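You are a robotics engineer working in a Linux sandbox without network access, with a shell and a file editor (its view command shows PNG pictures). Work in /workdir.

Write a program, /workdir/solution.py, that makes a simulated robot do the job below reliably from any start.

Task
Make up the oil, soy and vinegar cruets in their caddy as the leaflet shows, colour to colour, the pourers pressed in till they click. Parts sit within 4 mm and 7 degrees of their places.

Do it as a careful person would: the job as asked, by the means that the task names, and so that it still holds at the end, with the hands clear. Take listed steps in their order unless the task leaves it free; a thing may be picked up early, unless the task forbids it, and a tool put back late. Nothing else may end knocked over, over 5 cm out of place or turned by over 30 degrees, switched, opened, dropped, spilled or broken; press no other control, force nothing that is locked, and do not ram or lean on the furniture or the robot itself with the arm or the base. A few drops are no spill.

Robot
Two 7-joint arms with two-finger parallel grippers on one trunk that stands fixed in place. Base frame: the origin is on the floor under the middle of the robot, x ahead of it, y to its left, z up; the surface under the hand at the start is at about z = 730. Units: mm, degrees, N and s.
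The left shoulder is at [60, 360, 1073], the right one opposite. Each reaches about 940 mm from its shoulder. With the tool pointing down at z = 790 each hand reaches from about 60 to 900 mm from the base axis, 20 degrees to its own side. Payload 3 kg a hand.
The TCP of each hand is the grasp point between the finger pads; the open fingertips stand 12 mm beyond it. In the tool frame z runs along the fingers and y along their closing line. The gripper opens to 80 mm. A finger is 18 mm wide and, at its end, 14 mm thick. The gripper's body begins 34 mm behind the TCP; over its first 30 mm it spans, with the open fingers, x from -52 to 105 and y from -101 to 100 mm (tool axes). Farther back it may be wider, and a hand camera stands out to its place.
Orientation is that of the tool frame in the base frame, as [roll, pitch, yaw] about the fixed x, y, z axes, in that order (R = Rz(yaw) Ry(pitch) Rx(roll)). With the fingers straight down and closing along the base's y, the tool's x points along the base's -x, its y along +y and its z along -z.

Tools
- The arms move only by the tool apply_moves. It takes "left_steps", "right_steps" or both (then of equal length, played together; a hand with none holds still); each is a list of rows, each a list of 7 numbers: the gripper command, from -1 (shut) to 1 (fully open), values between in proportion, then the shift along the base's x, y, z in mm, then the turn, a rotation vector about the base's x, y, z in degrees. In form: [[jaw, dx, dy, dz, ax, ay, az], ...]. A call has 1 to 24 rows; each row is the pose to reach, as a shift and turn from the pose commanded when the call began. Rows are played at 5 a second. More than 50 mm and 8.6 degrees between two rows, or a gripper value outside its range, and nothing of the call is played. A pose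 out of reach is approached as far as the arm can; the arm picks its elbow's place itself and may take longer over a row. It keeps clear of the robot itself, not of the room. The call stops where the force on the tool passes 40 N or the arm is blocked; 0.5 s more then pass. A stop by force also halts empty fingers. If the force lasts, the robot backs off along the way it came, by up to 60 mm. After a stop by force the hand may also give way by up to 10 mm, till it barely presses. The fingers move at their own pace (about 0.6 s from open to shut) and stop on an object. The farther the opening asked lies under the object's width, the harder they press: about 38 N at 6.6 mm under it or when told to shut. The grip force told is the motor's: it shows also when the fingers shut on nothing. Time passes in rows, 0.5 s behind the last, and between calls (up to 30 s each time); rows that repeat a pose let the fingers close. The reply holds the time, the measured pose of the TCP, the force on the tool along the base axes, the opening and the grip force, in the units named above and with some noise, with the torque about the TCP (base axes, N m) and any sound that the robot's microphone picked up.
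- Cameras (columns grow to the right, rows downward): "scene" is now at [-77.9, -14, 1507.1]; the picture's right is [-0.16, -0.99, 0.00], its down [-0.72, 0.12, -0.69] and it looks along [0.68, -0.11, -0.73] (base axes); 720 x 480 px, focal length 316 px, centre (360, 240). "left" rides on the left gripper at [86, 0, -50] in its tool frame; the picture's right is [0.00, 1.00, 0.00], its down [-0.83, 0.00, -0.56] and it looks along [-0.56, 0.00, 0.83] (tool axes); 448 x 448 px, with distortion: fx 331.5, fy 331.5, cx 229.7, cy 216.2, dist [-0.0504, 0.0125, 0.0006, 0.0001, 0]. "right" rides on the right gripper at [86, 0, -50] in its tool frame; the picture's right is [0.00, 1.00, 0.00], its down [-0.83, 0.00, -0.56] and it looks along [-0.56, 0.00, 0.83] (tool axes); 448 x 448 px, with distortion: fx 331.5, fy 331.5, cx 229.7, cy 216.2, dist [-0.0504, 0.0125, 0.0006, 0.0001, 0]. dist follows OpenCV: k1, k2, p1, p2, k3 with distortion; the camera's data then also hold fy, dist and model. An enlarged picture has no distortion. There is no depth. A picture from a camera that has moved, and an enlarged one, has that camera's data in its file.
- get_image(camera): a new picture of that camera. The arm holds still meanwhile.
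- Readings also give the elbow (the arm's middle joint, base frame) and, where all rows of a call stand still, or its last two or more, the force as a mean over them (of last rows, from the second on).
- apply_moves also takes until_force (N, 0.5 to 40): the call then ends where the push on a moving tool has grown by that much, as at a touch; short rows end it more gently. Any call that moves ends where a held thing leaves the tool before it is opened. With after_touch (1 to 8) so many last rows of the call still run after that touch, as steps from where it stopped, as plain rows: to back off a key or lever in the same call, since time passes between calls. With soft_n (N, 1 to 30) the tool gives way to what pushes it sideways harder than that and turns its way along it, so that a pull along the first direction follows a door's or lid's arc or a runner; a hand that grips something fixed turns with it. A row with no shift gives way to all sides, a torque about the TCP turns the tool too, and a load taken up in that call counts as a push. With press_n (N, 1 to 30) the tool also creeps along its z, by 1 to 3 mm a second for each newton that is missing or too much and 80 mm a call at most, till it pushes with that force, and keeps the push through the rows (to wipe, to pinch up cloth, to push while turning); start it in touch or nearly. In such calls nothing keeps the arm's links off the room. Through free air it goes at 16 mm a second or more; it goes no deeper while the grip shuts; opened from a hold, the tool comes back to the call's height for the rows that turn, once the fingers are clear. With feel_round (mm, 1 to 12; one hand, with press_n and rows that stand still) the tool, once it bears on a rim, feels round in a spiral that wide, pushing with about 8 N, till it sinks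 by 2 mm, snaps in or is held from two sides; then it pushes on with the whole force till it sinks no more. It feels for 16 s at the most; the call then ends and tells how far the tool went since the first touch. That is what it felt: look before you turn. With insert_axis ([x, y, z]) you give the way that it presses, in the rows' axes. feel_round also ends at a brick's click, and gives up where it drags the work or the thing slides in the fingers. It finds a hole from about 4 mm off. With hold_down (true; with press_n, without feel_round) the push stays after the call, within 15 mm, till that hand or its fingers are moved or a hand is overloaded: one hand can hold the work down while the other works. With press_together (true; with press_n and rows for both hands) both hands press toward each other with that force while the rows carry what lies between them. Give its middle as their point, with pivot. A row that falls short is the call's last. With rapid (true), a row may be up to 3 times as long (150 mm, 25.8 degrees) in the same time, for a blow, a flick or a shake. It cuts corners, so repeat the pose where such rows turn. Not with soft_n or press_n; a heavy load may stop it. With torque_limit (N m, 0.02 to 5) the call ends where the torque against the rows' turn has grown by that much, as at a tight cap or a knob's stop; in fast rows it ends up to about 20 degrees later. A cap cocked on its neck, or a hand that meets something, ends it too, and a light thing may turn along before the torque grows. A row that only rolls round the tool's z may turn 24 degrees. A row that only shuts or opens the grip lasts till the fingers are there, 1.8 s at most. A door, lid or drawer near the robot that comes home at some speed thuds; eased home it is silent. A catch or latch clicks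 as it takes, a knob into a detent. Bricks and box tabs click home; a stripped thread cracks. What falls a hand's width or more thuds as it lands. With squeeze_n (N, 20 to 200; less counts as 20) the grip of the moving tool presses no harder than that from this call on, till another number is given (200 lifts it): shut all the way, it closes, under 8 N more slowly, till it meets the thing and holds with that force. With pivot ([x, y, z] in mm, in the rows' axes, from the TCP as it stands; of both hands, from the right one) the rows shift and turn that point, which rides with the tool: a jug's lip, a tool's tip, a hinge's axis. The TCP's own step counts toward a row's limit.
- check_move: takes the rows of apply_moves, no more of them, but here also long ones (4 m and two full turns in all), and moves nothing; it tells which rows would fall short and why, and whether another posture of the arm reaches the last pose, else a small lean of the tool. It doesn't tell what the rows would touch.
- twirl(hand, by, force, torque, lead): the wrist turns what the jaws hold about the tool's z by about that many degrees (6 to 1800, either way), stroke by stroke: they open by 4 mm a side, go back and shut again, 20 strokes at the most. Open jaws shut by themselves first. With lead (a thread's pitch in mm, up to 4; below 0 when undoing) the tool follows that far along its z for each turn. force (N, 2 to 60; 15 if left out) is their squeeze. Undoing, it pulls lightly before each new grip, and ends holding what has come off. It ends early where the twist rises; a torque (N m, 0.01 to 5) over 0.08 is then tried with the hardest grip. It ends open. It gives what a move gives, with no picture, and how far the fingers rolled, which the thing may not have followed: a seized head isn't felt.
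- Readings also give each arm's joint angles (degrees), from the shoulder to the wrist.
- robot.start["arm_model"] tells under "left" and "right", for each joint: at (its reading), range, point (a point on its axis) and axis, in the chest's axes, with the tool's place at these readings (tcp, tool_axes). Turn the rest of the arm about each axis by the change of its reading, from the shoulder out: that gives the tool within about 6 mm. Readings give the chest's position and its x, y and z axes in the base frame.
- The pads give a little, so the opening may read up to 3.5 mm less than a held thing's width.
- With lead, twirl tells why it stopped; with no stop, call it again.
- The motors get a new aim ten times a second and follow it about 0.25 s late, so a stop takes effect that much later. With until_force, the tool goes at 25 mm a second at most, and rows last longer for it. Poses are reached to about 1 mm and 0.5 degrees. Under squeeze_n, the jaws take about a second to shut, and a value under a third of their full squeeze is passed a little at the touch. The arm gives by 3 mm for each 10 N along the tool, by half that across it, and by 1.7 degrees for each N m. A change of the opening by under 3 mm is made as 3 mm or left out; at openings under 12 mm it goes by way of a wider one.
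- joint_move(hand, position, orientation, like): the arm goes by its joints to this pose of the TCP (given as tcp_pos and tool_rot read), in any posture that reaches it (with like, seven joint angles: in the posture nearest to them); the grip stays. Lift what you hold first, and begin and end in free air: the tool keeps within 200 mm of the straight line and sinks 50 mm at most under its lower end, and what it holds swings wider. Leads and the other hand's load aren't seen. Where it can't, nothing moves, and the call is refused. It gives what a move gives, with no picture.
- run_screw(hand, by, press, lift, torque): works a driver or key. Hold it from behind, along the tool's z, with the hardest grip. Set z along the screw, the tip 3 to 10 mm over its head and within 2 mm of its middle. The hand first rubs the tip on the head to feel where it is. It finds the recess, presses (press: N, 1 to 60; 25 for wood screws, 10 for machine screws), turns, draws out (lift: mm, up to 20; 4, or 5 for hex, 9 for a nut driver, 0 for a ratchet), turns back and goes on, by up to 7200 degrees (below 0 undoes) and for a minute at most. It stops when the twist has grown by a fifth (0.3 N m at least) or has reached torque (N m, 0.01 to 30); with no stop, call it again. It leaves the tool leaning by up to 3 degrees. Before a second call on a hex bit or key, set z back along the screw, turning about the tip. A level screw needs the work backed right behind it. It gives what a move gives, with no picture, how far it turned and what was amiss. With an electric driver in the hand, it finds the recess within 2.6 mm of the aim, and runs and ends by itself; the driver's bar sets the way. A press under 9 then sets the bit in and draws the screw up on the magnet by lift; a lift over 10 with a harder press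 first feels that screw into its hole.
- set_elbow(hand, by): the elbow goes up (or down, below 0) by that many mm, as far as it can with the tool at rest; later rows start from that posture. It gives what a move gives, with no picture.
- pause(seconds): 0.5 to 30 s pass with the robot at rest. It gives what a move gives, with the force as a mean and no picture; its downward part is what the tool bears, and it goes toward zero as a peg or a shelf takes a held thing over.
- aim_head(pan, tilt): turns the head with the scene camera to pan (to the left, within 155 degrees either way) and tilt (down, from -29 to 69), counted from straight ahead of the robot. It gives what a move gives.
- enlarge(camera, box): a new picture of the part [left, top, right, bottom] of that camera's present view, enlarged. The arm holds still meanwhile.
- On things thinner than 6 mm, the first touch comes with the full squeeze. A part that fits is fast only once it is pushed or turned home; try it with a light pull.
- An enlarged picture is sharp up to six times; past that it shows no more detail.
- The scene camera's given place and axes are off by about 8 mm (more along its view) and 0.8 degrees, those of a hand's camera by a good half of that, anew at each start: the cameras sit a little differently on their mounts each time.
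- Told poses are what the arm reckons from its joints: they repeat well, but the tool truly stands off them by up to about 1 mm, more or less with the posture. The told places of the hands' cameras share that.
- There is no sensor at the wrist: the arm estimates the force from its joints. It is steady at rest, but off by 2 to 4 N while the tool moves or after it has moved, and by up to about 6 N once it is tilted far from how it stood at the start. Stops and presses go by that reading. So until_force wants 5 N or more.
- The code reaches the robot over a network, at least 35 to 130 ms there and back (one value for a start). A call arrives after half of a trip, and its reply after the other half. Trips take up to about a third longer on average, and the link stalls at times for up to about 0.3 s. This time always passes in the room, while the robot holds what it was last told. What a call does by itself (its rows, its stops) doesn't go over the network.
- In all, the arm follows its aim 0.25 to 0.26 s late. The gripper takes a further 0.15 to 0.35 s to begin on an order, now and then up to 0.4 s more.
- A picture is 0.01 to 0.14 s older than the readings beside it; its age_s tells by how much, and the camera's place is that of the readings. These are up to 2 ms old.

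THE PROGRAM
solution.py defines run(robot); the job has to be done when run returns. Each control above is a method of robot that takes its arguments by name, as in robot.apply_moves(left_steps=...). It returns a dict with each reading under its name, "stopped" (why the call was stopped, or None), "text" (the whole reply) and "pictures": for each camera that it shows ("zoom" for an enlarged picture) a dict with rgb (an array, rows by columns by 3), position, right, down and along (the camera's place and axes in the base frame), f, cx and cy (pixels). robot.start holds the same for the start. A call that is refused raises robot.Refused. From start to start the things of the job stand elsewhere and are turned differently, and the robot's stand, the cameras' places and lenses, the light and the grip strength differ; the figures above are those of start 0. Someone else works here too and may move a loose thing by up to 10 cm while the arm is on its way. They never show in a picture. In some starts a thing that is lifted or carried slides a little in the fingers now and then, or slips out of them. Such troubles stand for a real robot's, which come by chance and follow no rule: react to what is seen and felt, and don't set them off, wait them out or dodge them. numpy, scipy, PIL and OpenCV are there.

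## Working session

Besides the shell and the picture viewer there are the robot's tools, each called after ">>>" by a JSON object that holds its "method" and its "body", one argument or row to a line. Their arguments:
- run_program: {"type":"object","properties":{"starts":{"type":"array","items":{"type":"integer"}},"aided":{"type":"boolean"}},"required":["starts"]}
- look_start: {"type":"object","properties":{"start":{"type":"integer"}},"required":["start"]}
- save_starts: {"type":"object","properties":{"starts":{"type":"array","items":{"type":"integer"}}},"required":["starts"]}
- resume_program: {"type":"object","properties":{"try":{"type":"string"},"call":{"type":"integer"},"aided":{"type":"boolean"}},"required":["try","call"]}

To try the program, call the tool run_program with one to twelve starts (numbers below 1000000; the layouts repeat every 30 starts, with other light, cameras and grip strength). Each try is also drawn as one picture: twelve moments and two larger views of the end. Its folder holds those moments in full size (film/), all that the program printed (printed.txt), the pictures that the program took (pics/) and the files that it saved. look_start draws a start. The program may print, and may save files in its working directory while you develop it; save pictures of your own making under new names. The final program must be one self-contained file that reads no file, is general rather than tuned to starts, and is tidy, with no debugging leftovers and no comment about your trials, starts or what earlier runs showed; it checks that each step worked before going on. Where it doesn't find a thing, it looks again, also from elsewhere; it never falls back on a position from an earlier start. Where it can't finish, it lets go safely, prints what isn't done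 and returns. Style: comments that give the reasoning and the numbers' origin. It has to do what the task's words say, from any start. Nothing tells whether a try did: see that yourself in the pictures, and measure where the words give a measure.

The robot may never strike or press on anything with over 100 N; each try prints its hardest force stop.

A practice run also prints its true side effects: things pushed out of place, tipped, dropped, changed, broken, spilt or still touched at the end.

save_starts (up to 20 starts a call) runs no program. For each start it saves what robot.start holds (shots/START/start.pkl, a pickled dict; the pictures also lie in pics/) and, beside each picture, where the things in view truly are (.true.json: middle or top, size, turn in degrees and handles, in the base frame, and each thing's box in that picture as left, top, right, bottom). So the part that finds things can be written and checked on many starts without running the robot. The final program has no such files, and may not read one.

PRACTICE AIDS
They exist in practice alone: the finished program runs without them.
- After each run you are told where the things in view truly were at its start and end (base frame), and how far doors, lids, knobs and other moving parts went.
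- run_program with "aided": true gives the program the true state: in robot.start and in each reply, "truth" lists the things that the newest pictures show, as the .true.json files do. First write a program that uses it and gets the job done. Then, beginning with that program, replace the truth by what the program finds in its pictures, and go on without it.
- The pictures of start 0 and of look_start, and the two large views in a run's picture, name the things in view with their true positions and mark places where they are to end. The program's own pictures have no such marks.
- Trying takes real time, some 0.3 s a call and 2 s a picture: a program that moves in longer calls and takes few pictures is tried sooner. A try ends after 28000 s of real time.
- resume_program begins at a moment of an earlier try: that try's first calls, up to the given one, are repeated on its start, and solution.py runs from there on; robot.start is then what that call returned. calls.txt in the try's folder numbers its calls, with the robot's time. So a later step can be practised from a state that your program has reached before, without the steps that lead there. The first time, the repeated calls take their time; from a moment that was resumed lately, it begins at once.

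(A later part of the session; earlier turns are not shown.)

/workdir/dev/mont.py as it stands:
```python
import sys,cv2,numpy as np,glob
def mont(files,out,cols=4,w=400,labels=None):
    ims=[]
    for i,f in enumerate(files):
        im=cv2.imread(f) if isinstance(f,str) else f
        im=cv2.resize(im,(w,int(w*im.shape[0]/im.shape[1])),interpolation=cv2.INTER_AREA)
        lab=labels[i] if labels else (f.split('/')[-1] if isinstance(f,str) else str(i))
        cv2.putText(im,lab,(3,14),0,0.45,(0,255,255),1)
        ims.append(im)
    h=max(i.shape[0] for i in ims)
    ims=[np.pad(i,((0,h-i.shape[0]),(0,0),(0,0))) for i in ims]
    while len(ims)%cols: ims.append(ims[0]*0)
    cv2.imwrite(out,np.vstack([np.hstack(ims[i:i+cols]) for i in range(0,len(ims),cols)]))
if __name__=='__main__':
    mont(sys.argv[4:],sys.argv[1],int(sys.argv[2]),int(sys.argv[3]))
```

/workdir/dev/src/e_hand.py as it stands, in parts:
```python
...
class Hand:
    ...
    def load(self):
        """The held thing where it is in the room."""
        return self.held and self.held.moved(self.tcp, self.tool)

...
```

```bash
cd /workdir; cat dev/src/a_shapes.py dev/src/b_view.py
```

```text
from collections import Counter, namedtuple
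from functools import cache
from itertools import product

import cv2
import numpy as np
from scipy.spatial.transform import Rotation

UP = np.array([0.0, 0.0, 1.0])
DOWN = np.diag([-1.0, 1.0, -1.0])    # tool axes with the fingers down and the camera facing ahead
TABLE = 730.0                        # height of the table top
FAR = 30.0                           # wider gaps than this make no difference to a plan


def unit(v):
    return v / np.maximum(np.linalg.norm(v, axis=-1, keepdims=True), 1e-12)


def turn(vector):
    """Rotation matrix of a rotation vector in degrees."""
    return Rotation.from_rotvec(vector, degrees=True).as_matrix()


def turn_of(matrix):
    return Rotation.from_matrix(matrix).as_rotvec(degrees=True)


def heading(yaw):
    yaw = np.radians(yaw)
    return np.stack([np.cos(yaw), np.sin(yaw), 0 * yaw], -1)


def angle(a, b):
    return np.degrees(np.arccos(np.clip(np.sum(unit(a) * unit(b), -1), -1, 1)))


def grid(*ranges):
    return np.stack(np.meshgrid(*ranges, indexing='ij'), -1).reshape(-1, len(ranges))


def span(half, step):
    return np.arange(-round(half / step), round(half / step) + 1) * float(step)


def across(axis):
    """Two unit vectors square to the axis and to each other."""
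    a = unit(np.cross(axis, UP if abs(axis[2]) < 0.9 else [1.0, 0, 0]))
    return a, np.cross(axis, a)


# ---------------------------------------------------------------- the kit

CLEAR, GLASS, WHITE, STEEL, BLACK, COLOUR = range(6)    # paints, the most telling one last


class Shape:
    """A turned part, as corners (radius, height over its foot, paint of the next stretch)."""

    def __init__(self, name, *corners):
        self.name = name
        self.r, self.h, paint = np.array(corners, float).T
        self.paint = paint[:-1].astype(int)
        self.length, self.radius = self.h.max(), self.r.max()
        rise = np.diff(self.h)
        self.rise = np.where(abs(rise) < 1e-3, 1e-3, rise)    # a flat face is a very blunt cone
        self.slope = np.diff(self.r) / self.rise
        # A table of distances from the part, over height and radius, in cells of 0.25 mm out to 100 mm.
        empty = np.ones((int(4 * self.length) + 800, int(4 * self.radius) + 400), np.uint8)
        cv2.fillPoly(empty, [np.round(4 * np.c_[self.r, self.h + 100]).astype(np.int32)], 0)
        self.distances = cv2.distanceTransform(empty, cv2.DIST_L2, cv2.DIST_MASK_PRECISE) / 4


# Outlines measured by fitting enlarged hand-camera pictures taken from many sides.
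CRUET = Shape('cruet', (0, 0, GLASS), (23.5, 0, GLASS), (26, 2.5, GLASS), (26, 31.2, COLOUR), (26, 67.5, GLASS),
              (26, 74, GLASS), (13.2, 109, GLASS), (13.2, 116, GLASS), (17.5, 116, GLASS), (17.5, 119.5, GLASS),
              (13.2, 119.5, GLASS), (13.2, 140, GLASS), (0, 140, GLASS))
# The top 8 mm of its neck once more, for aiming: the end face of the glass shows as a dark ring.
MOUTH = Shape('mouth', (13.2, 0, GLASS), (13.2, 7.8, BLACK), (10.6, 7.8, GLASS), (10.6, 0, GLASS))
RING = Shape('ring', (14.1, 1.3, COLOUR), (15.4, 0, COLOUR), (19.8, 0, COLOUR), (20.45, 0.65, COLOUR),
             (20.45, 11.35, COLOUR), (19.8, 12, COLOUR), (15.4, 12, COLOUR), (14.1, 10.7, COLOUR), (14.1, 1.3, COLOUR))
POURER = Shape('pourer', (0, 0, BLACK), (7.2, 0, BLACK), (9.2, 2.8, BLACK), (9.2, 18, COLOUR), (15.7, 18, COLOUR),
               (16.35, 18.7, COLOUR), (16.35, 29.3, COLOUR), (15.7, 30, COLOUR), (4.4, 30, STEEL), (4.4, 62, STEEL),
               (2.8, 64, STEEL), (0, 64, STEEL))
CAP = Shape('cap', (0, 0, BLACK), (7.9, 0, BLACK), (8.47, 0.6, BLACK), (8.47, 28.9, BLACK), (6.4, 31, BLACK),
            (0, 31, BLACK))
WELL = Shape('well', (33, 10, CLEAR), (33, 21.4, COLOUR), (33, 35, STEEL), (33, 38, STEEL), (31, 40, STEEL),
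             (29.2, 40, STEEL), (26.7, 37.6, BLACK), (26.7, 14, BLACK), (0, 14, BLACK))
SLEEVE = Shape('sleeve', (15, 0, WHITE), (15, 19, WHITE), (10, 19, WHITE), (10, 0, WHITE))
PEG = Shape('peg', (4, 0, WHITE), (4, 12, WHITE), (0, 12, WHITE))


class Thing:
    """A shape at a place: foot is the middle of its lower end, axis points to its upper end."""

    def __init__(self, shape, colour, foot, axis=UP):
        self.shape, self.colour = shape, colour
        self.foot, self.axis = np.array(foot, float), unit(np.array(axis, float))
        self.size = np.hypot(shape.radius, shape.length / 2)

    def __str__(self):
        return f'{self.colour} {self.shape.name}'

    def at(self, height):
        return self.foot + np.multiply.outer(height, self.axis)

    @property
    def middle(self):
        return self.at(self.shape.length / 2)

    @property
    def tilt(self):
        return angle(self.axis, UP)

    def moved(self, shift=0.0, rotation=np.eye(3)):
        return Thing(self.shape, self.colour, rotation @ self.foot + shift, rotation @ self.axis)

    def distance(self, points):
        table, offsets = self.shape.distances, points - self.foot
        height = offsets @ self.axis
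        radius = np.sqrt(np.maximum(np.einsum('...i,...i', offsets, offsets) - height ** 2, 0))
        return table[np.clip(4 * height + 400.5, 0, table.shape[0] - 1).astype(int),
                     np.minimum(4 * radius + 0.5, table.shape[1] - 1).astype(int)]

    def cast(self, eye, rays):
        """Distance along each unit ray to the first hit (inf for a miss) and the paint there."""
        s = self.shape
        height, climb = (eye - self.foot) @ self.axis, (rays @ self.axis)[:, None]
        out, drift = eye - self.foot - height * self.axis, rays - climb * self.axis
        radius, growth = s.r[:-1] + s.slope * (height - s.h[:-1]), s.slope * climb
        a = (drift ** 2).sum(1)[:, None] - growth ** 2 + 1e-12
        b = (drift @ out)[:, None] - radius * growth
        square = b * b - a * (out @ out - radius ** 2)
        root = np.sqrt(np.maximum(square, 0))
        best = np.full(a.shape, np.inf)
        for t in ((root - b) / a, (-root - b) / a):
            share = (height + t * climb - s.h[:-1]) / s.rise
            best = np.where((square > 0) & (share >= 0) & (share <= 1) & (t > 0) & (t < best), t, best)
        far = best.min(1)
        return far, np.where(np.isfinite(far), s.paint[best.argmin(1)], CLEAR)

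    def outline(self, eye, spacing):
        """Points where the eye sees two paints meet, with the direction across the sight line
        that leaves the more telling paint, that paint and the other one."""
        s = self.shape
        a, b = across(self.axis)
        points, tangents = [], []
        for r, h in set(zip(s.r, s.h)):
            count = int(2 * np.pi * r / spacing)
            phi = (np.arange(count)[:, None] + 0.5) * 2 * np.pi / max(count, 1)
            points.append(self.at(h) + r * (np.cos(phi) * a + np.sin(phi) * b))
            tangents.append(np.cos(phi) * b - np.sin(phi) * a)
        local = np.array([a, b, self.axis]) @ (eye - self.foot)
        for r, h, rise, slope in zip(s.r, s.h, s.rise, s.slope):    # the two grazing lines of each cone
            grazing = (r + slope * (local[2] - h)) / max(np.hypot(*local[:2]), 1e-6)
            count = int(abs(rise) / spacing)
            if count and abs(grazing) < 1:
                up = (np.arange(count) + 0.5) * rise / count
                for phi in np.arctan2(local[1], local[0]) + np.array([-1, 1]) * np.arccos(grazing):
                    side = np.cos(phi) * a + np.sin(phi) * b
                    points.append(self.at(h + up) + np.outer(r + slope * up, side))
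                    tangents.append(np.tile(self.axis + slope * side, (count, 1)))
        points = np.vstack(points)
        normals = unit(np.cross(points - eye, np.vstack(tangents)))
        reach = np.linalg.norm(points - eye, axis=1)
        far, paint = self.cast(eye, unit(np.vstack([points - 0.04 * normals, points + 0.04 * normals]) - eye))
        (near, beyond), (one, other) = far.reshape(2, -1), paint.reshape(2, -1)
        keep = (one != other) & (np.minimum(near, beyond) > reach - 3.0)
        normals = np.where((one > other)[:, None], normals, -normals)
        return points[keep], normals[keep], np.maximum(one, other)[keep], np.minimum(one, other)[keep]


# ---------------------------------------------------------------- pictures

def finger_boxes(width):
    """The fingers as boxes (lower and upper corner, tool frame), measured with the other hand's camera."""
    boxes = []
    for inner, outer, half, back, front in ((0, 15, 9, -8, 12), (6, 21, 10, -15, -6), (11, 26.5, 10.5, -36, -14)):
        boxes.append([[-half, width / 2 + inner, back], [half, width / 2 + outer, front]])
        boxes.append([[-half, -width / 2 - outer, back], [half, -width / 2 - inner, front]])
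    return np.array(boxes, float)


def camera_of(picture):
    axes = Rotation.from_matrix([picture[k] for k in ('right', 'down', 'along')]).as_matrix()
    return np.array(picture['position'], float), axes, picture['f'], np.array([picture['cx'], picture['cy']]) - 0.5


class Mount:
    """A hand camera as it is told to sit in the tool frame, and the shift and turn (in the camera's own
    axes) by which it is found to be off that."""

    def __init__(self, picture, tcp, tool):
        eye, axes, self.f, self.centre = camera_of(picture)
        self.eye, self.axes, self.size = (eye - tcp) @ tool, axes @ tool, np.array(picture['rgb'].shape[1::-1])
        self.shift, self.turn = np.zeros(3), np.zeros(3)
        self.gain = np.ones(3, np.float32)    # undoes the cast of the lamps and of the sensor


class View:
    """What a hand camera sees from a pose; with a picture, that picture freed of its distortion."""

    def __init__(self, mount, tcp, tool, width, held=None, picture=None):
        self.mount, self.tcp, self.tool, self.width = mount, tcp, tool, width
        self.held = [held] if held else []
        if picture is None:
            self.told_eye, self.told_axes = tcp + tool @ mount.eye, mount.axes @ tool.T
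            self.f, self.centre, self.size = mount.f, mount.centre, mount.size
            return
        self.told_eye, self.told_axes, self.f, self.centre = camera_of(picture)
        self.raw = np.ascontiguousarray(picture['rgb'], np.uint8)
        self.size = np.array(self.raw.shape[1::-1])
        if 'dist' in picture:
            lens = np.array([[self.f, 0, self.centre[0]], [0, picture['fy'], self.centre[1]], [0, 0, 1]])
            plain = lens.copy()
            plain[1, 1] = self.f
            maps = cv2.initUndistortRectifyMap(lens, np.array(picture['dist'], float), None, plain,
                                               self.raw.shape[1::-1], cv2.CV_32FC1)
            self.raw = cv2.remap(self.raw, *maps, cv2.INTER_CUBIC, borderMode=cv2.BORDER_REPLICATE)

    @property
    def rgb(self):
        return self.raw * self.mount.gain

    @property
    def eye(self):
        return self.told_eye + self.mount.shift @ self.told_axes

    @property
    def axes(self):
        return turn(self.mount.turn).T @ self.told_axes

    def project(self, points):
        local = (points - self.eye) @ self.axes.T
        return self.centre + self.f * local[..., :2] / np.maximum(local[..., 2:], 1.0)

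    def rays(self, pixels):
        flat = (pixels - self.centre) / self.f
        return unit(np.concatenate([flat, np.ones_like(flat[..., :1])], -1) @ self.axes)

    def on_level(self, pixels, z):
        rays = self.rays(pixels)
        return self.eye + rays * (z - self.eye[2]) / np.minimum(rays[..., 2:], -1e-3)

    def scale(self, point):
        """Millimetres a pixel, at the point."""
        return max((point - self.eye) @ self.axes[2], 1.0) / self.f

    def sample(self, image, pixels):
        shape = pixels.shape[:-1]
        flat = pixels.reshape(shape[0], -1, 2).astype(np.float32)
        values = cv2.remap(image, flat, None, cv2.INTER_LINEAR, borderMode=cv2.BORDER_REPLICATE)
        return values.reshape(shape + image.shape[2:])

    def shows(self, points, things=(), margin=2.0):
        """Which points are in the frame and hidden neither by the fingers nor by one of the things."""
        eye = self.eye
        pixels = self.project(points)
        seen = ((pixels > 3) & (pixels < self.size - 4)).all(1)
        reach = np.linalg.norm(points - eye, axis=1)
        rays = (points - eye) / reach[:, None]
        start, slopes = (eye - self.tcp) @ self.tool, rays @ self.tool + 1e-9
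        for low, high in finger_boxes(self.width):
            ends = (np.array([low - margin, high + margin]) - start)[:, None] / slopes
            enter, leave = ends.min(0).max(1), ends.max(0).min(1)
            seen &= (enter > leave) | (enter > reach)
        for thing in things:
            offset = thing.middle - eye
            if (np.linalg.norm(np.cross(rays, offset), axis=1) < thing.shape.radius + thing.shape.length / 2).any():
                seen &= thing.cast(eye, rays)[0] > reach - 1.0
        return seen


def tint(rgb, colour):
    """How far pixels lean to a paint, from log ratios, which shade and exposure leave alone.
    The kit's paints come to about 0.8; bamboo, grey and black to 0 or less, the amber glass to 0.15."""
    r, g, b = np.moveaxis(np.log(rgb + 10.0), -1, 0)
    if colour == 'red':
        return 1.2 * (r - g - 0.35)
    if colour == 'green':
        return 1.4 * np.minimum(g - r, g - b + 0.2)
    return 1.5 * (b - g)


def contrast(inner, outer, paint, other, colour):
    """0 to 1: how much the colours on the two sides of an edge look like the two paints."""
    darker = np.log((outer.max(-1) + 8.0) / (inner.max(-1) + 8.0))
    paint, other = (p.reshape((-1,) + (1,) * (darker.ndim - 1)) for p in (paint, other))
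    score = np.linalg.norm(outer - inner, axis=-1) / (0.25 * np.linalg.norm(outer + inner, axis=-1) / 2 + 8.0)
    score = np.where(paint == BLACK, (darker - 0.15) / 0.5, score)
    if colour != 'black':
        within, without = tint(inner, colour), tint(outer, colour)
        lean = np.minimum(within - without, within) / 0.35
        # Through the glass the label's far side shows dimmer, and the oil's glass is itself reddish.
        lean = np.where(other == GLASS, np.minimum(within / 0.35, np.maximum(lean, -darker / 0.4)), lean)
        score = np.where(paint == COLOUR, lean, score)
    return np.clip(score, 0, 1)


def find_edges(view, thing, reach, others=()):
    """Looks across the thing's outline, up to reach mm either way, for the picture's own edges.
    Gives the outline's points and normals, the offsets found (mm), their weights and the paints."""
    scale = view.scale(thing.middle)
    points, normals, paint, other = thing.outline(view.eye, max(thing.shape.radius / 12, 1.2 * scale))
    if len(points):
        keep = view.shows(points, others)
        points, normals, paint, other = points[keep], normals[keep], paint[keep], other[keep]
    if not len(points):
        return points, normals, np.zeros(0), np.zeros(0), paint
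    step = max(0.5 * scale, reach / 24)
    side = max(2, int(round(max(1.5 * scale, 0.4) / step)))    # the paints are read just past the blur
    count = int(np.ceil(reach / step))
    offsets = np.arange(-count - side, count + side + 1) * step
    along = np.cross(normals, unit(points - view.eye)) * max(0.6 * scale, 0.25)
    line = points[:, None] + offsets[:, None] * normals[:, None]
    image = cv2.GaussianBlur(view.rgb, (0, 0), max(0.5, 0.6 * step / scale))
    colours = sum(view.sample(image, view.project(line + k * along[:, None])) for k in (-1, 0, 1)) / 3
    fits = contrast(colours[:, :-2 * side], colours[:, 2 * side:], paint, other, thing.colour)
    sharp = np.linalg.norm(colours[:, 2:] - colours[:, :-2], axis=-1)[:, side - 1:colours.shape[1] - side - 1]
    offsets = offsets[side:-side]
    rows = np.arange(len(points))
    peak = np.pad((sharp[:, 1:-1] >= sharp[:, :-2]) & (sharp[:, 1:-1] >= sharp[:, 2:]), ((0, 0), (1, 1)))
    merit = peak * fits * sharp ** 0.3 * np.exp(-(offsets / reach) ** 2)
    best = np.clip(merit.argmax(1), 1, len(offsets) - 2)
    before, top, after = (sharp[rows, best + k] for k in (-1, 0, 1))
    between = np.clip(0.5 * (after - before) / np.maximum(2 * top - before - after, 1e-6), -0.5, 0.5)
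    return points, normals, offsets[best] + between * step, fits[rows, best] * peak[rows, best], paint


def closeness(thing, views, others=()):
    """0 to 1: how exactly the views' edges follow the thing's outline, to within about half a pixel."""
    marks = []
    for view in views:
        _, _, offsets, weights, _ = find_edges(view, thing, 2.0, others)
        marks += list(weights * np.exp(-(offsets / (0.2 + 0.5 * view.scale(thing.middle))) ** 2))
    return np.mean(marks) if marks else 0.0


TRUST = np.array([0, 0.3, 0.5, 0.3, 1.0, 1.0])    # by paint: glass and steel mirror their surroundings


def fit(things, views, reaches=(4, 2, 1), others=(), priors=None, mount=None, slack=0.3):
    """Moves the things, and the camera's mount if given, till their outlines lie on the views' edges.
    priors holds, for each thing, rows (direction, lever, target, sigma) that draw its point at height
    lever to target along direction. Each view may slide by about slack mm, as told poses do.
    Gives for each thing the share of its outline that was found."""
    first_view = 6 * len(things) + 6
    slides = np.zeros((len(views), 3))
    total = first_view + slides.size
    for reach in np.repeat(reaches, 2):
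        blocks = []
        for v, view in enumerate(views):
            for t, thing in enumerate(things):
                hiding = [*others, *things[:t], *things[t + 1:], *view.held]
                scale = view.scale(thing.middle)
                points, normals, offsets, weights, paint = find_edges(
                    view, thing.moved(slides[v]), max(reach, 1.5 * scale), hiding)
                rows = np.zeros((len(points), total))
                rows[:, 6 * t:6 * t + 6] = np.hstack([normals, np.cross(points - thing.middle, normals)])
                rows[:, first_view + 3 * v:first_view + 3 * v + 3] = normals
                if view.mount is mount:
                    rows[:, first_view - 6:first_view] = -np.hstack(
                        [normals @ view.axes.T, np.cross(points - view.eye, normals) @ view.axes.T])
                sigma = np.full(len(points), 0.25 + 0.6 * scale)
                blocks.append((rows, offsets, weights, TRUST[paint], sigma, np.full(len(points), t)))
        rows, offsets, weights, trust, sigma, owner = (np.concatenate(part) for part in zip(*blocks))
        # Light damping keeps what the outlines leave open; a mount is off by some 4 mm and 0.4 degrees.
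        damping = np.r_[np.tile([0.02] * 3 + [12.0] * 3, len(things)), [1 / 4 ** 2] * 3, [np.radians(0.4) ** -2] * 3,
                        np.full(slides.size, slack ** -2)]
        matrix, vector = np.diag(damping), np.zeros(total)
        vector[first_view:] = -damping[first_view:] * slides.ravel()
        if mount:
            vector[first_view - 6:first_view] = -damping[first_view - 6:first_view] * np.r_[
                mount.shift, np.radians(mount.turn)]
        for t, thing in enumerate(things):
            for direction, lever, target, spread in (priors[t] if priors else ()):
                row = np.zeros(total)
                row[6 * t:6 * t + 6] = np.r_[direction, np.cross(thing.at(lever) - thing.middle, direction)]
                matrix += np.outer(row, row) / spread ** 2
                vector += row * (target - thing.at(lever) @ direction) / spread ** 2
        change = np.zeros(total)
        for share in (1.0, 0.5, 0.3, 0.2):
            agree = 1 / (1 + ((offsets - rows @ change) / np.maximum(share * reach, 0.8 * sigma)) ** 2) ** 2
            weighted = rows.T * (weights * trust * agree / sigma ** 2)
            change = np.linalg.solve(matrix + weighted @ rows, vector + weighted @ offsets)
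        for t, thing in enumerate(things):
            middle = thing.middle + change[6 * t:6 * t + 3]
            thing.axis = turn(np.degrees(change[6 * t + 3:6 * t + 6])) @ thing.axis
            thing.foot = middle - thing.axis * thing.shape.length / 2
        slides += change[first_view:].reshape(-1, 3)
        if mount:
            mount.shift = mount.shift + change[first_view - 6:first_view - 3]
            mount.turn = mount.turn + np.degrees(change[first_view - 3:first_view])
    found = weights * trust * (abs(offsets - rows @ change) < 1.5 * sigma)
    return [found[owner == t].sum() / max(trust[owner == t].sum(), 15.0) for t in range(len(things))]
```

```bash
cd /workdir; cat dev/src/c_find.py dev/src/d_body.py
```

```text
# ---------------------------------------------------------------- finding things

COLOURS = ('red', 'green', 'blue')
BOARD_TOP = TABLE + 12
BOARD_HALF = np.array([170.0, 400.0])
# For each shape: the height of its painted band, the least and most area (mm2) that it shows,
# and how far the middle of that patch may lie from the band's own.
MARKS = {CRUET: (49.3, 250, 6000, 27), RING: (6, 150, 2600, 10), POURER: (24, 100, 2000, 8), CAP: (15.5, 90, 1500, 10),
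         WELL: (28, 60, 2500, 40)}


def rest_poses(shape):
    """The ways a shape comes to rest: its axis, and the height of its band over what it lies on."""
    poses = [(UP, MARKS[shape][0])]
    if shape in (CRUET, POURER, CAP):
        poses += [(heading(yaw), shape.radius) for yaw in range(0, 360 if shape is POURER else 180, 15)]
    if shape is POURER:    # tipped onto its stopper
        poses += [(unit(heading(yaw) + 0.47 * UP), 17.5) for yaw in range(0, 360, 30)]
    if shape is RING:      # half off the board
        poses += [(unit(UP + 0.5 * heading(yaw)), 14) for yaw in range(0, 360, 90)]
    return poses


def patches(view, colour):
    """Middles and pixel counts of the picture's patches of a colour."""
    rgb = cv2.GaussianBlur(view.rgb, (0, 0), 0.8)
    if colour == 'black':
        # Dark against the surroundings: a closing of about 45 mm wipes a cap out, and leaves shadows.
        size = int(45 * view.f / max(view.eye[2] - TABLE, 100)) | 1
        light = rgb.max(-1) + 8
        mask = light < 0.55 * cv2.morphologyEx(light, cv2.MORPH_CLOSE, np.ones((size, size), np.uint8))
        mask &= np.max([tint(rgb, c) for c in COLOURS], 0) < 0.35
        mask = cv2.morphologyEx(mask.astype(np.uint8), cv2.MORPH_OPEN, np.ones((size // 8 | 1,) * 2, np.uint8))
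    else:
        mask = cv2.morphologyEx((tint(rgb, colour) > 0.3).astype(np.uint8), cv2.MORPH_CLOSE, np.ones((3, 3), np.uint8))
    _, _, stats, middles = cv2.connectedComponentsWithStats(mask)
    return zip(middles[1:], stats[1:, cv2.CC_STAT_AREA])


def match(thing, views, shifts, others=()):
    """For each shift of the thing, 0 to 1: how well the painted edges of its outline meet the views.
    One view alone gives two thirds at most, so that agreement between views wins.
    Also gives how many whole views of it there were."""
    total, weight = np.zeros(len(shifts)), 0.0
    for view in views:
        if (abs(view.project(thing.middle) - view.size / 2) > 0.6 * view.size).any():
            continue
        if thing.shape is CRUET and abs(unit(thing.middle - view.eye) @ thing.axis) > 0.9:
            continue    # seen end on, the label mirrors its surroundings and shows no colour
        points, normals, paint, other = thing.outline(view.eye, thing.shape.radius / 5)
        painted = paint >= BLACK
        if painted.sum() < 8:
            continue
        keep = painted & view.shows(points, [*others, *view.held])
        if keep.sum() < 0.3 * painted.sum():
            continue
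        moves = view.project(thing.middle + shifts) - view.project(thing.middle)
        image = view.rgb
        side = max(1.7 * view.scale(thing.middle), 3.0 if thing.shape is CRUET else 1.8) * normals[keep]
        inner, outer = (view.sample(image, view.project(points[keep] + k * side)[:, None] + moves) for k in (-1, 1))
        total += contrast(inner, outer, paint[keep], other[keep], thing.colour).sum(0) / painted.sum()
        weight += keep.sum() / painted.sum()
    return total / (weight + 0.5), weight


def search(shape, colour, views, known, allowed, levels=(TABLE, BOARD_TOP)):
    """Places where the views show such a thing, as (score, thing), the best first.
    Patches that a known thing explains are passed over, and so are places that allowed() rejects."""
    band, least, most, play = MARKS[shape]
    near = grid(span(play, max(2, play / 10)), span(play, max(2, play / 10)), [0])
    close = grid(span(6, 2), span(6, 2), span(4, 4))
    found = []
    for view in views:
        for pixel, count in patches(view, colour):
            spot, ray = view.on_level(pixel, BOARD_TOP + 12), view.rays(pixel[None])
            if not (least < count * view.scale(spot) ** 2 < most and view.shows(spot[None])[0]):
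                continue
            if any(t.cast(view.eye, ray)[1][0] == (BLACK if colour == 'black' else COLOUR) and
                   colour in ('black', t.colour) for t in known):
                continue
            if any(score > 0.5 and np.linalg.norm(np.cross(t.at(band) - view.eye, ray[0])) < play + 2
                   for score, t in found):
                continue
            poses = []
            for axis, height in rest_poses(shape):
                spot = view.on_level(pixel, np.mean(levels) + height)
                if allowed(spot):
                    thing = Thing(shape, colour, spot - band * axis, axis)
                    scores = match(thing, [view], near)[0]
                    poses.append((scores.max() + 0.05 * (axis is UP), height, thing.moved(near[scores.argmax()])))
            options = []
            for score, height, thing in sorted(poses, key=lambda pose: -pose[0])[:3]:
                sight = thing.at(band) - view.eye
                for level in levels if score > 0.2 else ():
                    option = thing.moved(sight * (level + height - thing.at(band)[2]) / sight[2])
                    scores = match(option, views, close, known)[0]
                    options.append((scores.max(), option.moved(close[scores.argmax()])))
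            if options:
                found.append(max(options, key=lambda option: option[0]))
    best = []
    for score, thing in sorted(found, key=lambda option: -option[0]):
        if all(np.linalg.norm(thing.at(band) - t.at(band)) > 1.7 * shape.radius for _, t in best):
            best.append((score, thing))
    return best


def flipped(thing):
    """The same thing end for end, about its painted band."""
    band = MARKS[thing.shape][0]
    return Thing(thing.shape, thing.colour, thing.at(2 * band), -thing.axis)


def best_layout(score, views, start, stages):
    """Coarse-to-fine search for the (x, y, yaw) of a flat layout; stages are (half ranges, steps)."""
    best = np.array(start, float)
    for halves, steps in stages:
        trials = best + grid(*map(span, halves, steps))
        ahead, left = heading(trials[:, 2])[:, None], heading(trials[:, 2] + 90)[:, None]

        def place(local):
            return trials[:, None] * [1, 1, 0] + local[:, :1] * ahead + local[:, 1:2] * left + local[:, 2:] * UP

        best = trials[sum(score(view, place) for view in views).argmax()]
    return best


def read(view, image, points):
    """The image's values at points, and whether these lie in the frame and clear of the fingers."""
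    pixels = view.project(points)
    seen = ((pixels > 0) & (pixels < view.size - 1)).all(-1)
    seen &= (pixels[..., 1] < 0.68 * view.size[1]) | (abs(pixels[..., 0] / view.size[0] - 0.5) < 0.23)
    return view.sample(image, pixels), seen


def balance(mount, views):
    """Sets the camera's gains so that the bare table before the board, which is grey, looks it."""
    strip = grid(np.arange(390, 471, 20), span(300, 20), [TABLE])[None]
    samples = [read(view, view.raw, strip) for view in views if view.mount is mount]
    grey = np.median(np.vstack([values[seen] for values, seen in samples]), axis=0)
    mount.gain = np.float32(grey.mean() / grey)


def find_board(views, guess):
    """The board's (x, y, yaw): its outline is where yellow bamboo gives way to the grey table."""
    rim = np.array([[x, y, BOARD_TOP] for x in (-170, 170) for y in span(380, 40)] +
                   [[x, y, BOARD_TOP] for x in span(150, 20) for y in (-400, 400)], float)
    outward = np.c_[np.sign(rim[:, :2]) * (abs(rim[:, :2]) == BOARD_HALF), np.zeros(len(rim))]

    def score(view, place):
        yellow = cv2.GaussianBlur(np.log((view.rgb[..., 1] + 10.0) / (view.rgb[..., 2] + 10.0)), (0, 0), 1.0)
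        yellow = yellow.astype(np.float32)
        shown = (((view.eye - guess * [1, 1, 0] - rim) * outward).sum(1) > 0)[:, None]    # its sides are bamboo too
        edge, total = rim - shown * (BOARD_TOP - TABLE) * UP, 0
        for gap in (2.5, 12):    # the wide gap draws the coarse search in, the narrow one sets the edge
            (inner, seen), (outer, also) = (read(view, yellow, place(edge + k * gap * outward)) for k in (-1, 1))
            total = total + (np.clip(inner - outer, -0.3, 0.3) * seen * also).sum(1)
        return total

    return best_layout(score, views, guess, [((100, 100, 6), (10, 10, 1.5)), ((10, 10, 1.2), (2, 2, 0.3)),
                                             ((1.5, 1.5, 0.2), (0.5, 0.5, 0.1))])


LEAFLET_LEAN = np.array([np.sin(np.radians(28)), 0, np.cos(np.radians(28))])    # up its face


def find_leaflet(views, board):
    """The (x, y, yaw) of the leaflet's lower edge, from its three large cruets and its view from above."""
    marks = {}    # measured on its face: to the left of the middle, and up from the table
    for colour, left, up, disc in zip(COLOURS, (64, 24, -15), (83, 77, 72), (-81, -125, -171)):
        spots = np.vstack([grid([left - 4, left + 4], up + np.array([-20, -7, 7, 28])), [disc, 68] + grid([-5, 5], [-5, 5])])
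        marks[colour] = TABLE * UP + spots[:, :1] * [0, 1, 0] + spots[:, 1:] * LEAFLET_LEAN

    def score(view, place):
        rgb = cv2.GaussianBlur(view.rgb, (0, 0), 2.0)
        return sum(np.multiply(*read(view, np.clip(tint(rgb, colour), 0, 0.5), place(points))).sum(1)
                   for colour, points in marks.items())

    behind = np.r_[board[:2] + (BOARD_HALF[0] + 40) * heading(board[2])[:2], board[2]]
    return best_layout(score, views, behind, [((60, 560, 10), (10, 10, 5)), ((10, 10, 4), (2, 2, 1))])


# ---------------------------------------------------------------- the robot's body
# A pose is six numbers: the TCP, the fingers' swing from straight down (a level rotation vector)
# and the yaw under that swing. The yaw is not wrapped, so a straight line between two poses
# never winds the wrist through its stop.

def tool_of(pose):
    return turn(pose[..., 3:] * [1, 1, 0]) @ turn(pose[..., 3:] * UP) @ DOWN


def pose_of(tcp, tool, near_yaw):
    fingers = tool[..., 2]
    swing = unit(np.cross(-UP, fingers)) * angle(-UP, fingers)[..., None]
    flat = turn(-swing) @ tool
    yaw = np.degrees(np.arctan2(-flat[..., 1, 0], -flat[..., 0, 0]))
    return np.concatenate([tcp, swing + np.multiply.outer((yaw - near_yaw + 180) % 360 - 180 + near_yaw, UP)], -1)


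def tilt_of(pose):
    return np.linalg.norm(pose[..., 3:5], axis=-1)


def shifted(pose, shift):
    return pose + np.r_[shift, 0, 0, 0]


def line(poses, step, turn_step):
    """The way through the poses, cut into steps; the first pose is left out."""
    legs = []
    for a, b in zip(poses, poses[1:]):
        count = max(np.linalg.norm(b[:3] - a[:3]) / step, (tilt_of(b - a) + abs(b[5] - a[5])) / turn_step, 1)
        legs.append(np.linspace(a, b, int(np.ceil(count)) + 1)[1:])
    return np.vstack(legs)


class Arm:
    """The arm's kinematics. Like the robot, it follows the tool with the least motion of its joints."""

    def __init__(self, side, start):
        model, origin, chest = start['arm_model'][side], start['chest position'], np.array(start['chest axes'])
        self.zero, self.limits = np.array(model['at']), np.array(model['range'])
        self.points, self.axes = model['point'] @ chest + origin, model['axis'] @ chest
        self.tcp, self.tool = model['tcp'] @ chest + origin, (model['tool_axes'] @ chest).T
        self.shoulder = self.points[0]
        self.side = np.sign(self.shoulder[1])

    def bearing(self, point):
        return np.degrees(np.arctan2(point[..., 1] - self.shoulder[1], point[..., 0] - self.shoulder[0]))

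    def pose(self, tcp, tool):
        """The pose, with the yaw that lies in the last joint's range (its middle is 45 degrees off)."""
        return pose_of(tcp, tool, self.bearing(tcp) - 45 * self.side)

    def within(self, poses):
        """Whether the wrist's centre, 207 mm behind the TCP and 88 mm off the tool's axis, is within 706 mm
        of the shoulder; the arm at full stretch has 719."""
        fingers = tool_of(poses)[:, :, 2]
        out = poses[:, :3] - 207 * fingers - self.shoulder
        return np.hypot(np.linalg.norm(np.cross(out, fingers), axis=1) - 88, (out * fingers).sum(1)) < 706

    def raised(self, pose, level):
        """Two corners of a way up to that level: straight up as far as the arm reaches, then drawn in."""
        rise = max(level - pose[2], 0)
        upright = pose + np.outer(np.linspace(rise, 0, 40), np.r_[UP, 0, 0, 0])
        inward = shifted(pose, rise * UP) - np.outer(np.arange(0, 200, 5), np.r_[heading(self.bearing(pose)), 0, 0, 0])
        return [upright[np.r_[self.within(upright)[:-1], True].argmax()], inward[self.within(inward).argmax()]]

    def chain(self, joints):
        """For each posture: the joints' points and axes, the TCP and the tool's axes."""
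        rotation, shift = np.tile(np.eye(3), (len(joints), 1, 1)), np.zeros((len(joints), 3))
        points, axes = [], []
        for point, axis, change in zip(self.points, self.axes, (joints - self.zero).T):
            points.append(rotation @ point + shift)
            axes.append(rotation @ axis)
            rotation = rotation @ turn(np.outer(change, axis))
            shift = points[-1] - rotation @ point
        return np.stack(points, 1), np.stack(axes, 1), rotation @ self.tcp + shift, rotation @ self.tool

    def follow(self, joints, ways):
        """Runs the ways (steps by ways by 6) from a posture. Gives the postures along them and how many
        degrees each way leaves to the nearest joint stop (below 0 where it is out of reach)."""
        joints, postures = np.tile(joints, (ways.shape[1], 1)), []
        for poses in [*ways, ways[-1], ways[-1], ways[-1]]:
            points, axes, tcp, tool = self.chain(joints)
            # Lengths count in units of 300 mm, which makes them comparable to radians.
            miss = np.c_[(poses[:, :3] - tcp) / 300, np.radians(turn_of(tool_of(poses) @ tool.transpose(0, 2, 1)))]
            jacobian = np.concatenate([np.cross(axes, tcp[:, None] - points) / 300, axes], 2)
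            square = jacobian.transpose(0, 2, 1) @ jacobian + 0.002 * np.eye(6)
            joints = joints + np.degrees(jacobian @ np.linalg.solve(square, miss[..., None]))[..., 0]
            postures.append(joints)
        postures = np.array(postures[:len(ways) - 1] + postures[-1:])
        low, high = self.limits.T.copy()
        low[3] = 27    # with the elbow there the arm is at full stretch
        spare = np.minimum(postures - low, high - postures).min((0, 2))
        return postures, np.where(np.linalg.norm(miss, axis=1) < 0.004, spare, -99)

    def balls(self, joints):
        """Centres and radii of balls that cover the forearm and the wrist, for each posture."""
        points, _, tcp, tool = self.chain(joints)
        forearm = np.linspace(points[:, 3], points[:, 5], 9, axis=1)
        wrist = tcp[:, None] - np.array([150, 175, 200, 225, 255])[:, None] * tool[:, None, :, 2]
        return np.concatenate([forearm, wrist], 1), np.r_[np.full(9, 66.0), np.full(5, 50.0)]


def skin(low, high, spacing):
    points = grid(*(np.linspace(a, b, int(np.ceil((b - a) / spacing)) + 1) for a, b in zip(low, high)))
    return points[((points == low) | (points == high)).any(1)]


# The gripper's body with the wrist's bulge, the box on one side of it, the camera and its stalk on the
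# other, and the flange; measured with the other hand's camera, in the tool frame.
HAND_SKIN = np.vstack([skin((-21, -103, -62), (21, 103, -34), 8), skin((-21, -103, -142), (21, 103, -62), 20),
                       skin((-52, -17, -84), (-21, 17, -46), 9), skin((74, -14, -86), (97, 14, -51), 9),
                       skin((97, -14, -86), (110, 14, -62), 9), skin((21, -8, -102), (74, 8, -70), 16),
                       skin((-45, -36, -140), (45, 36, -110), 18)])


@cache
def hand_points(shut, opened):
    """Points on the hand, with its fingers anywhere between two openings."""
    boxes = np.stack([finger_boxes(shut), finger_boxes(opened)])
    return np.vstack([HAND_SKIN, *(skin(low, high, 5) for low, high in zip(boxes.min(0)[:, 0], boxes.max(0)[:, 1]))])


class Block:
    """A box in the room, given by two opposite corners in a frame at origin with these axes (rows)."""

    def __init__(self, origin, axes, low, high):
        self.axes, self.half = np.array(axes), (np.array(high) - low) / 2
        self.middle, self.size = origin + (low + self.half) @ self.axes, np.linalg.norm(self.half)

    def distance(self, points):
        offsets = points - self.middle
        out = np.array([abs(offsets @ axis) - half for axis, half in zip(self.axes, self.half)])
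        return np.linalg.norm(np.maximum(out, 0), axis=0) + np.minimum(out.max(0), 0)


def gaps(points, radii, solids):
    """For each set of balls (sets by balls by 3), its gap to each solid; at most FAR."""
    result = np.full((len(points), len(solids)), FAR)
    columns = points.transpose(0, 2, 1).copy()
    low, high = columns.min(2) - np.max(radii), columns.max(2) + np.max(radii)
    for s, solid in enumerate(solids):
        near = np.linalg.norm(np.clip(solid.middle, low, high) - solid.middle, axis=1) < solid.size + FAR
        if near.any():
            result[near, s] = np.minimum((solid.distance(points[near]) - radii).min(1), FAR)
    return result


def hand_gaps(arm, poses, postures, shut, opened, solids):
    """For each pose, the gap between the robot and each solid."""
    points = poses[:, None, :3] + hand_points(shut, opened) @ tool_of(poses).transpose(0, 2, 1)
    return np.minimum(gaps(points, 0.0, solids), gaps(*arm.balls(postures), solids))
```

```bash
cd /workdir; grep -n "cap" runs/022_start12/printed.txt | head -30; awk '/DBG black cap/{f=1} f' runs/022_start12/printed.txt | cut -c1-170 | head -90; cat dev/spy.py dev/show.py dev/calls.py
```

```text
11:  DBG found black cap 0.91 [ 768. -288.  758.] tilt 0
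12:  DBG found black cap 0.90 [ 763. -322.  758.] tilt 0
13:  DBG found black cap 0.68 [864. 110. 738.] tilt 90
23:DBG early black cap [ 768.58 -286.9   757.49] 1.9 1.9
24:DBG early black cap [ 763.58 -322.9   757.49] 1.9 1.9
25:DBG early black cap [864.48 108.92 735.9 ] None None
129:  DBG inspect black cap 0.93 [ 768.54 -286.2   757.49] [ 0. -0.  1.] moved [-0.04  0.71  0.  ]
130:DBG black cap: seat right cost 0.6 (22, 17, 0, 14.4, 0) 33.0 lean 0 [ 768.54 -286.2   765.99    0.      0.    -60.  ]
149:Setback: the black cap does not go in
151:Setback: the black cap cannot be put down as it is held
152:Setback: the black cap cannot be put down as it is held
154:Setback: the black cap cannot be put down as it is held
155:Setback: the black cap cannot be put down as it is held
156:Setback: the black cap cannot be put down as it is held
157:Not done: the cap of the red set is not in its place.
158:Not done: the cap of the green set is not in its place.
159:Not done: the cap of the blue set is not in its place.
DBG black cap: seat right cost 0.6 (22, 17, 0, 14.4, 0) 33.0 lean 0 [ 768.54 -286.2   765.99    0.      0.    -60.  ]
  DBG hover 0.93 [ 0.31  0.43 -0.06]
  DBG width 15.1 4.9 17
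  DBG gauge 0.88 score 1.00 exp 0.36 [0.62 0.32 0.66] 8.0
  DBG aim 0.67 [ 0.6  -0.71  0.04]
  DBG gauge 1.00 score 1.00 exp 0.35 [ 0.02  0.07 -0.22] 0.9
  DBG in (0, 0) False height 60.7 off [  7.97   0.02 -60.18]
  DBG gauge 1.00 score 1.00 exp 0.36 [0.25 0.22 0.21] 0.5
  DBG in (1, 0) False height 60.7 off [  8.38  -0.84 -60.12]
  DBG gauge 1.00 score 1.00 exp 0.36 [ 0.07  0.01 -0.18] 0.1
  DBG in (-1, 0) False height 61.1 off [  6.76  -1.35 -60.72]
  DBG gauge 1.00 score 1.00 exp 0.35 [-0.14 -0.21 -0.28] 0.4
  DBG in (0, 0.9) False height 61.1 off [  7.23   0.01 -60.63]
  DBG gauge 1.00 score 1.00 exp 0.36 [ 0.01 -0.    0.04] 0.2
  DBG in (0, -0.9) True height 60.9 off [  7.2   -1.41 -60.47]
  DBG gauge 1.00 score 1.00 exp 0.36 [0.19 0.15 0.12] 0.2
  DBG in (2, 0) True height 61.0 off [ 10.04  -0.25 -60.24]
  DBG gauge 1.00 score 1.00 exp 0.36 [-0.15 -0.19 -0.21] 0.2
  DBG in (-2, 0) True height 61.4 off [  5.53  -0.96 -61.2 ]
Setback: the black cap does not go in
Setback: the right hand did not get where it was sent (None)
Setback: the black cap cannot be put down as it is held
Setback: the black cap cannot be put down as it is held
Setback: there is no free way for the right hand
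Setback: the black cap cannot be put down as it is held
Setback: the black cap cannot be put down as it is held
Setback: the black cap cannot be put down as it is held
Not done: the cap of the red set is not in its place.
Not done: the cap of the green set is not in its place.
Not done: the cap of the blue set is not in its place.
cpu 115 s


# ---- dev wrapper: records every reply so that a try can be replayed offline
import pickle as _pickle, time as _time
_inner = run
class _Spy:
    def __init__(s, robot):
        s._r = robot; s.start = robot.start; s.Refused = robot.Refused; s.log = [('start', {}, s._thin(robot.start))]
    def _thin(s, o):
        return {**o, 'pictures': {k: {a: b for a, b in p.items() if a != 'rgb'} for k, p in o.get('pictures', {}).items()}}
    def __getattr__(s, name):
        def call(**kw):
            o = getattr(s._r, name)(**kw); s.log.append((name, kw, s._thin(o))); return o
        return call
def run(robot):
    global SPY
    SPY = _Spy(robot); t0 = _time.process_time()
    try: _inner(SPY)
    finally:
        _pickle.dump(SPY.log, open('spy.pkl', 'wb')); print('cpu %.0f s' % (_time.process_time() - t0))
import glob,cv2,sys,os
sys.path.insert(0,'/workdir/dev')
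from mont import mont
d=sys.argv[1]; cols=int(sys.argv[2]) if len(sys.argv)>2 else 4; w=int(sys.argv[3]) if len(sys.argv)>3 else 300
f=sorted(glob.glob(glob.glob(f'/workdir/runs/{d}*')[0]+'/pics/*.png'),key=lambda f:int(os.path.basename(f).split('_')[0]))
if len(sys.argv)>4: f=eval('f['+sys.argv[4]+']')
mont(f,'/tmp/m.png',cols,w)
# python3 dev/calls.py RUNDIR first last : compact list of the calls
import pickle,sys,glob,numpy as np
np.set_printoptions(precision=1,suppress=True,linewidth=200)
log=pickle.load(open(glob.glob(f'/workdir/runs/{sys.argv[1]}*')[0]+'/spy.pkl','rb'))
def row(i):
    name,kw,o=log[i]
    if name!='apply_moves': return f'{i} {name} {kw.get("camera","")}'
    h='left' if 'left_steps' in kw else 'right'; r=np.array(kw[h+'_steps'])
    return f"{i} {h[0]} n{len(r)} j{(r[-1,0]+1)*40:.1f} d{r[-1,1:4]} uf{kw.get('until_force','')} -> {np.array(o[h+'_tcp_pos'])} w{o[h+'_width']} g{o[h+'_grip_force']} F{np.array(o[h+'_wrist_force'])} {(o['stopped'] or '')[:30]} {o.get('heard') or ''}"
if __name__=='__main__':
    for i in range(int(sys.argv[2]),min(int(sys.argv[3])+1,len(log))): print(row(i))
```

```bash
cd /workdir; python3 - <<'E'
import pickle,glob
log=pickle.load(open('runs/022_start12/spy.pkl','rb'))
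print(len(log))
E
ls runs/022_start12/pics | tail -16; python3 dev/show.py 022_start12 4 380 -12:-4
```

```text
421
433_zoom.json
433_zoom.png
436_zoom.json
436_zoom.png
440_zoom.json
440_zoom.png
444_zoom.json
444_zoom.png
449_zoom.json
449_zoom.png
453_zoom.json
453_zoom.png
457_zoom.json
457_zoom.png
461_zoom.json
461_zoom.png
```

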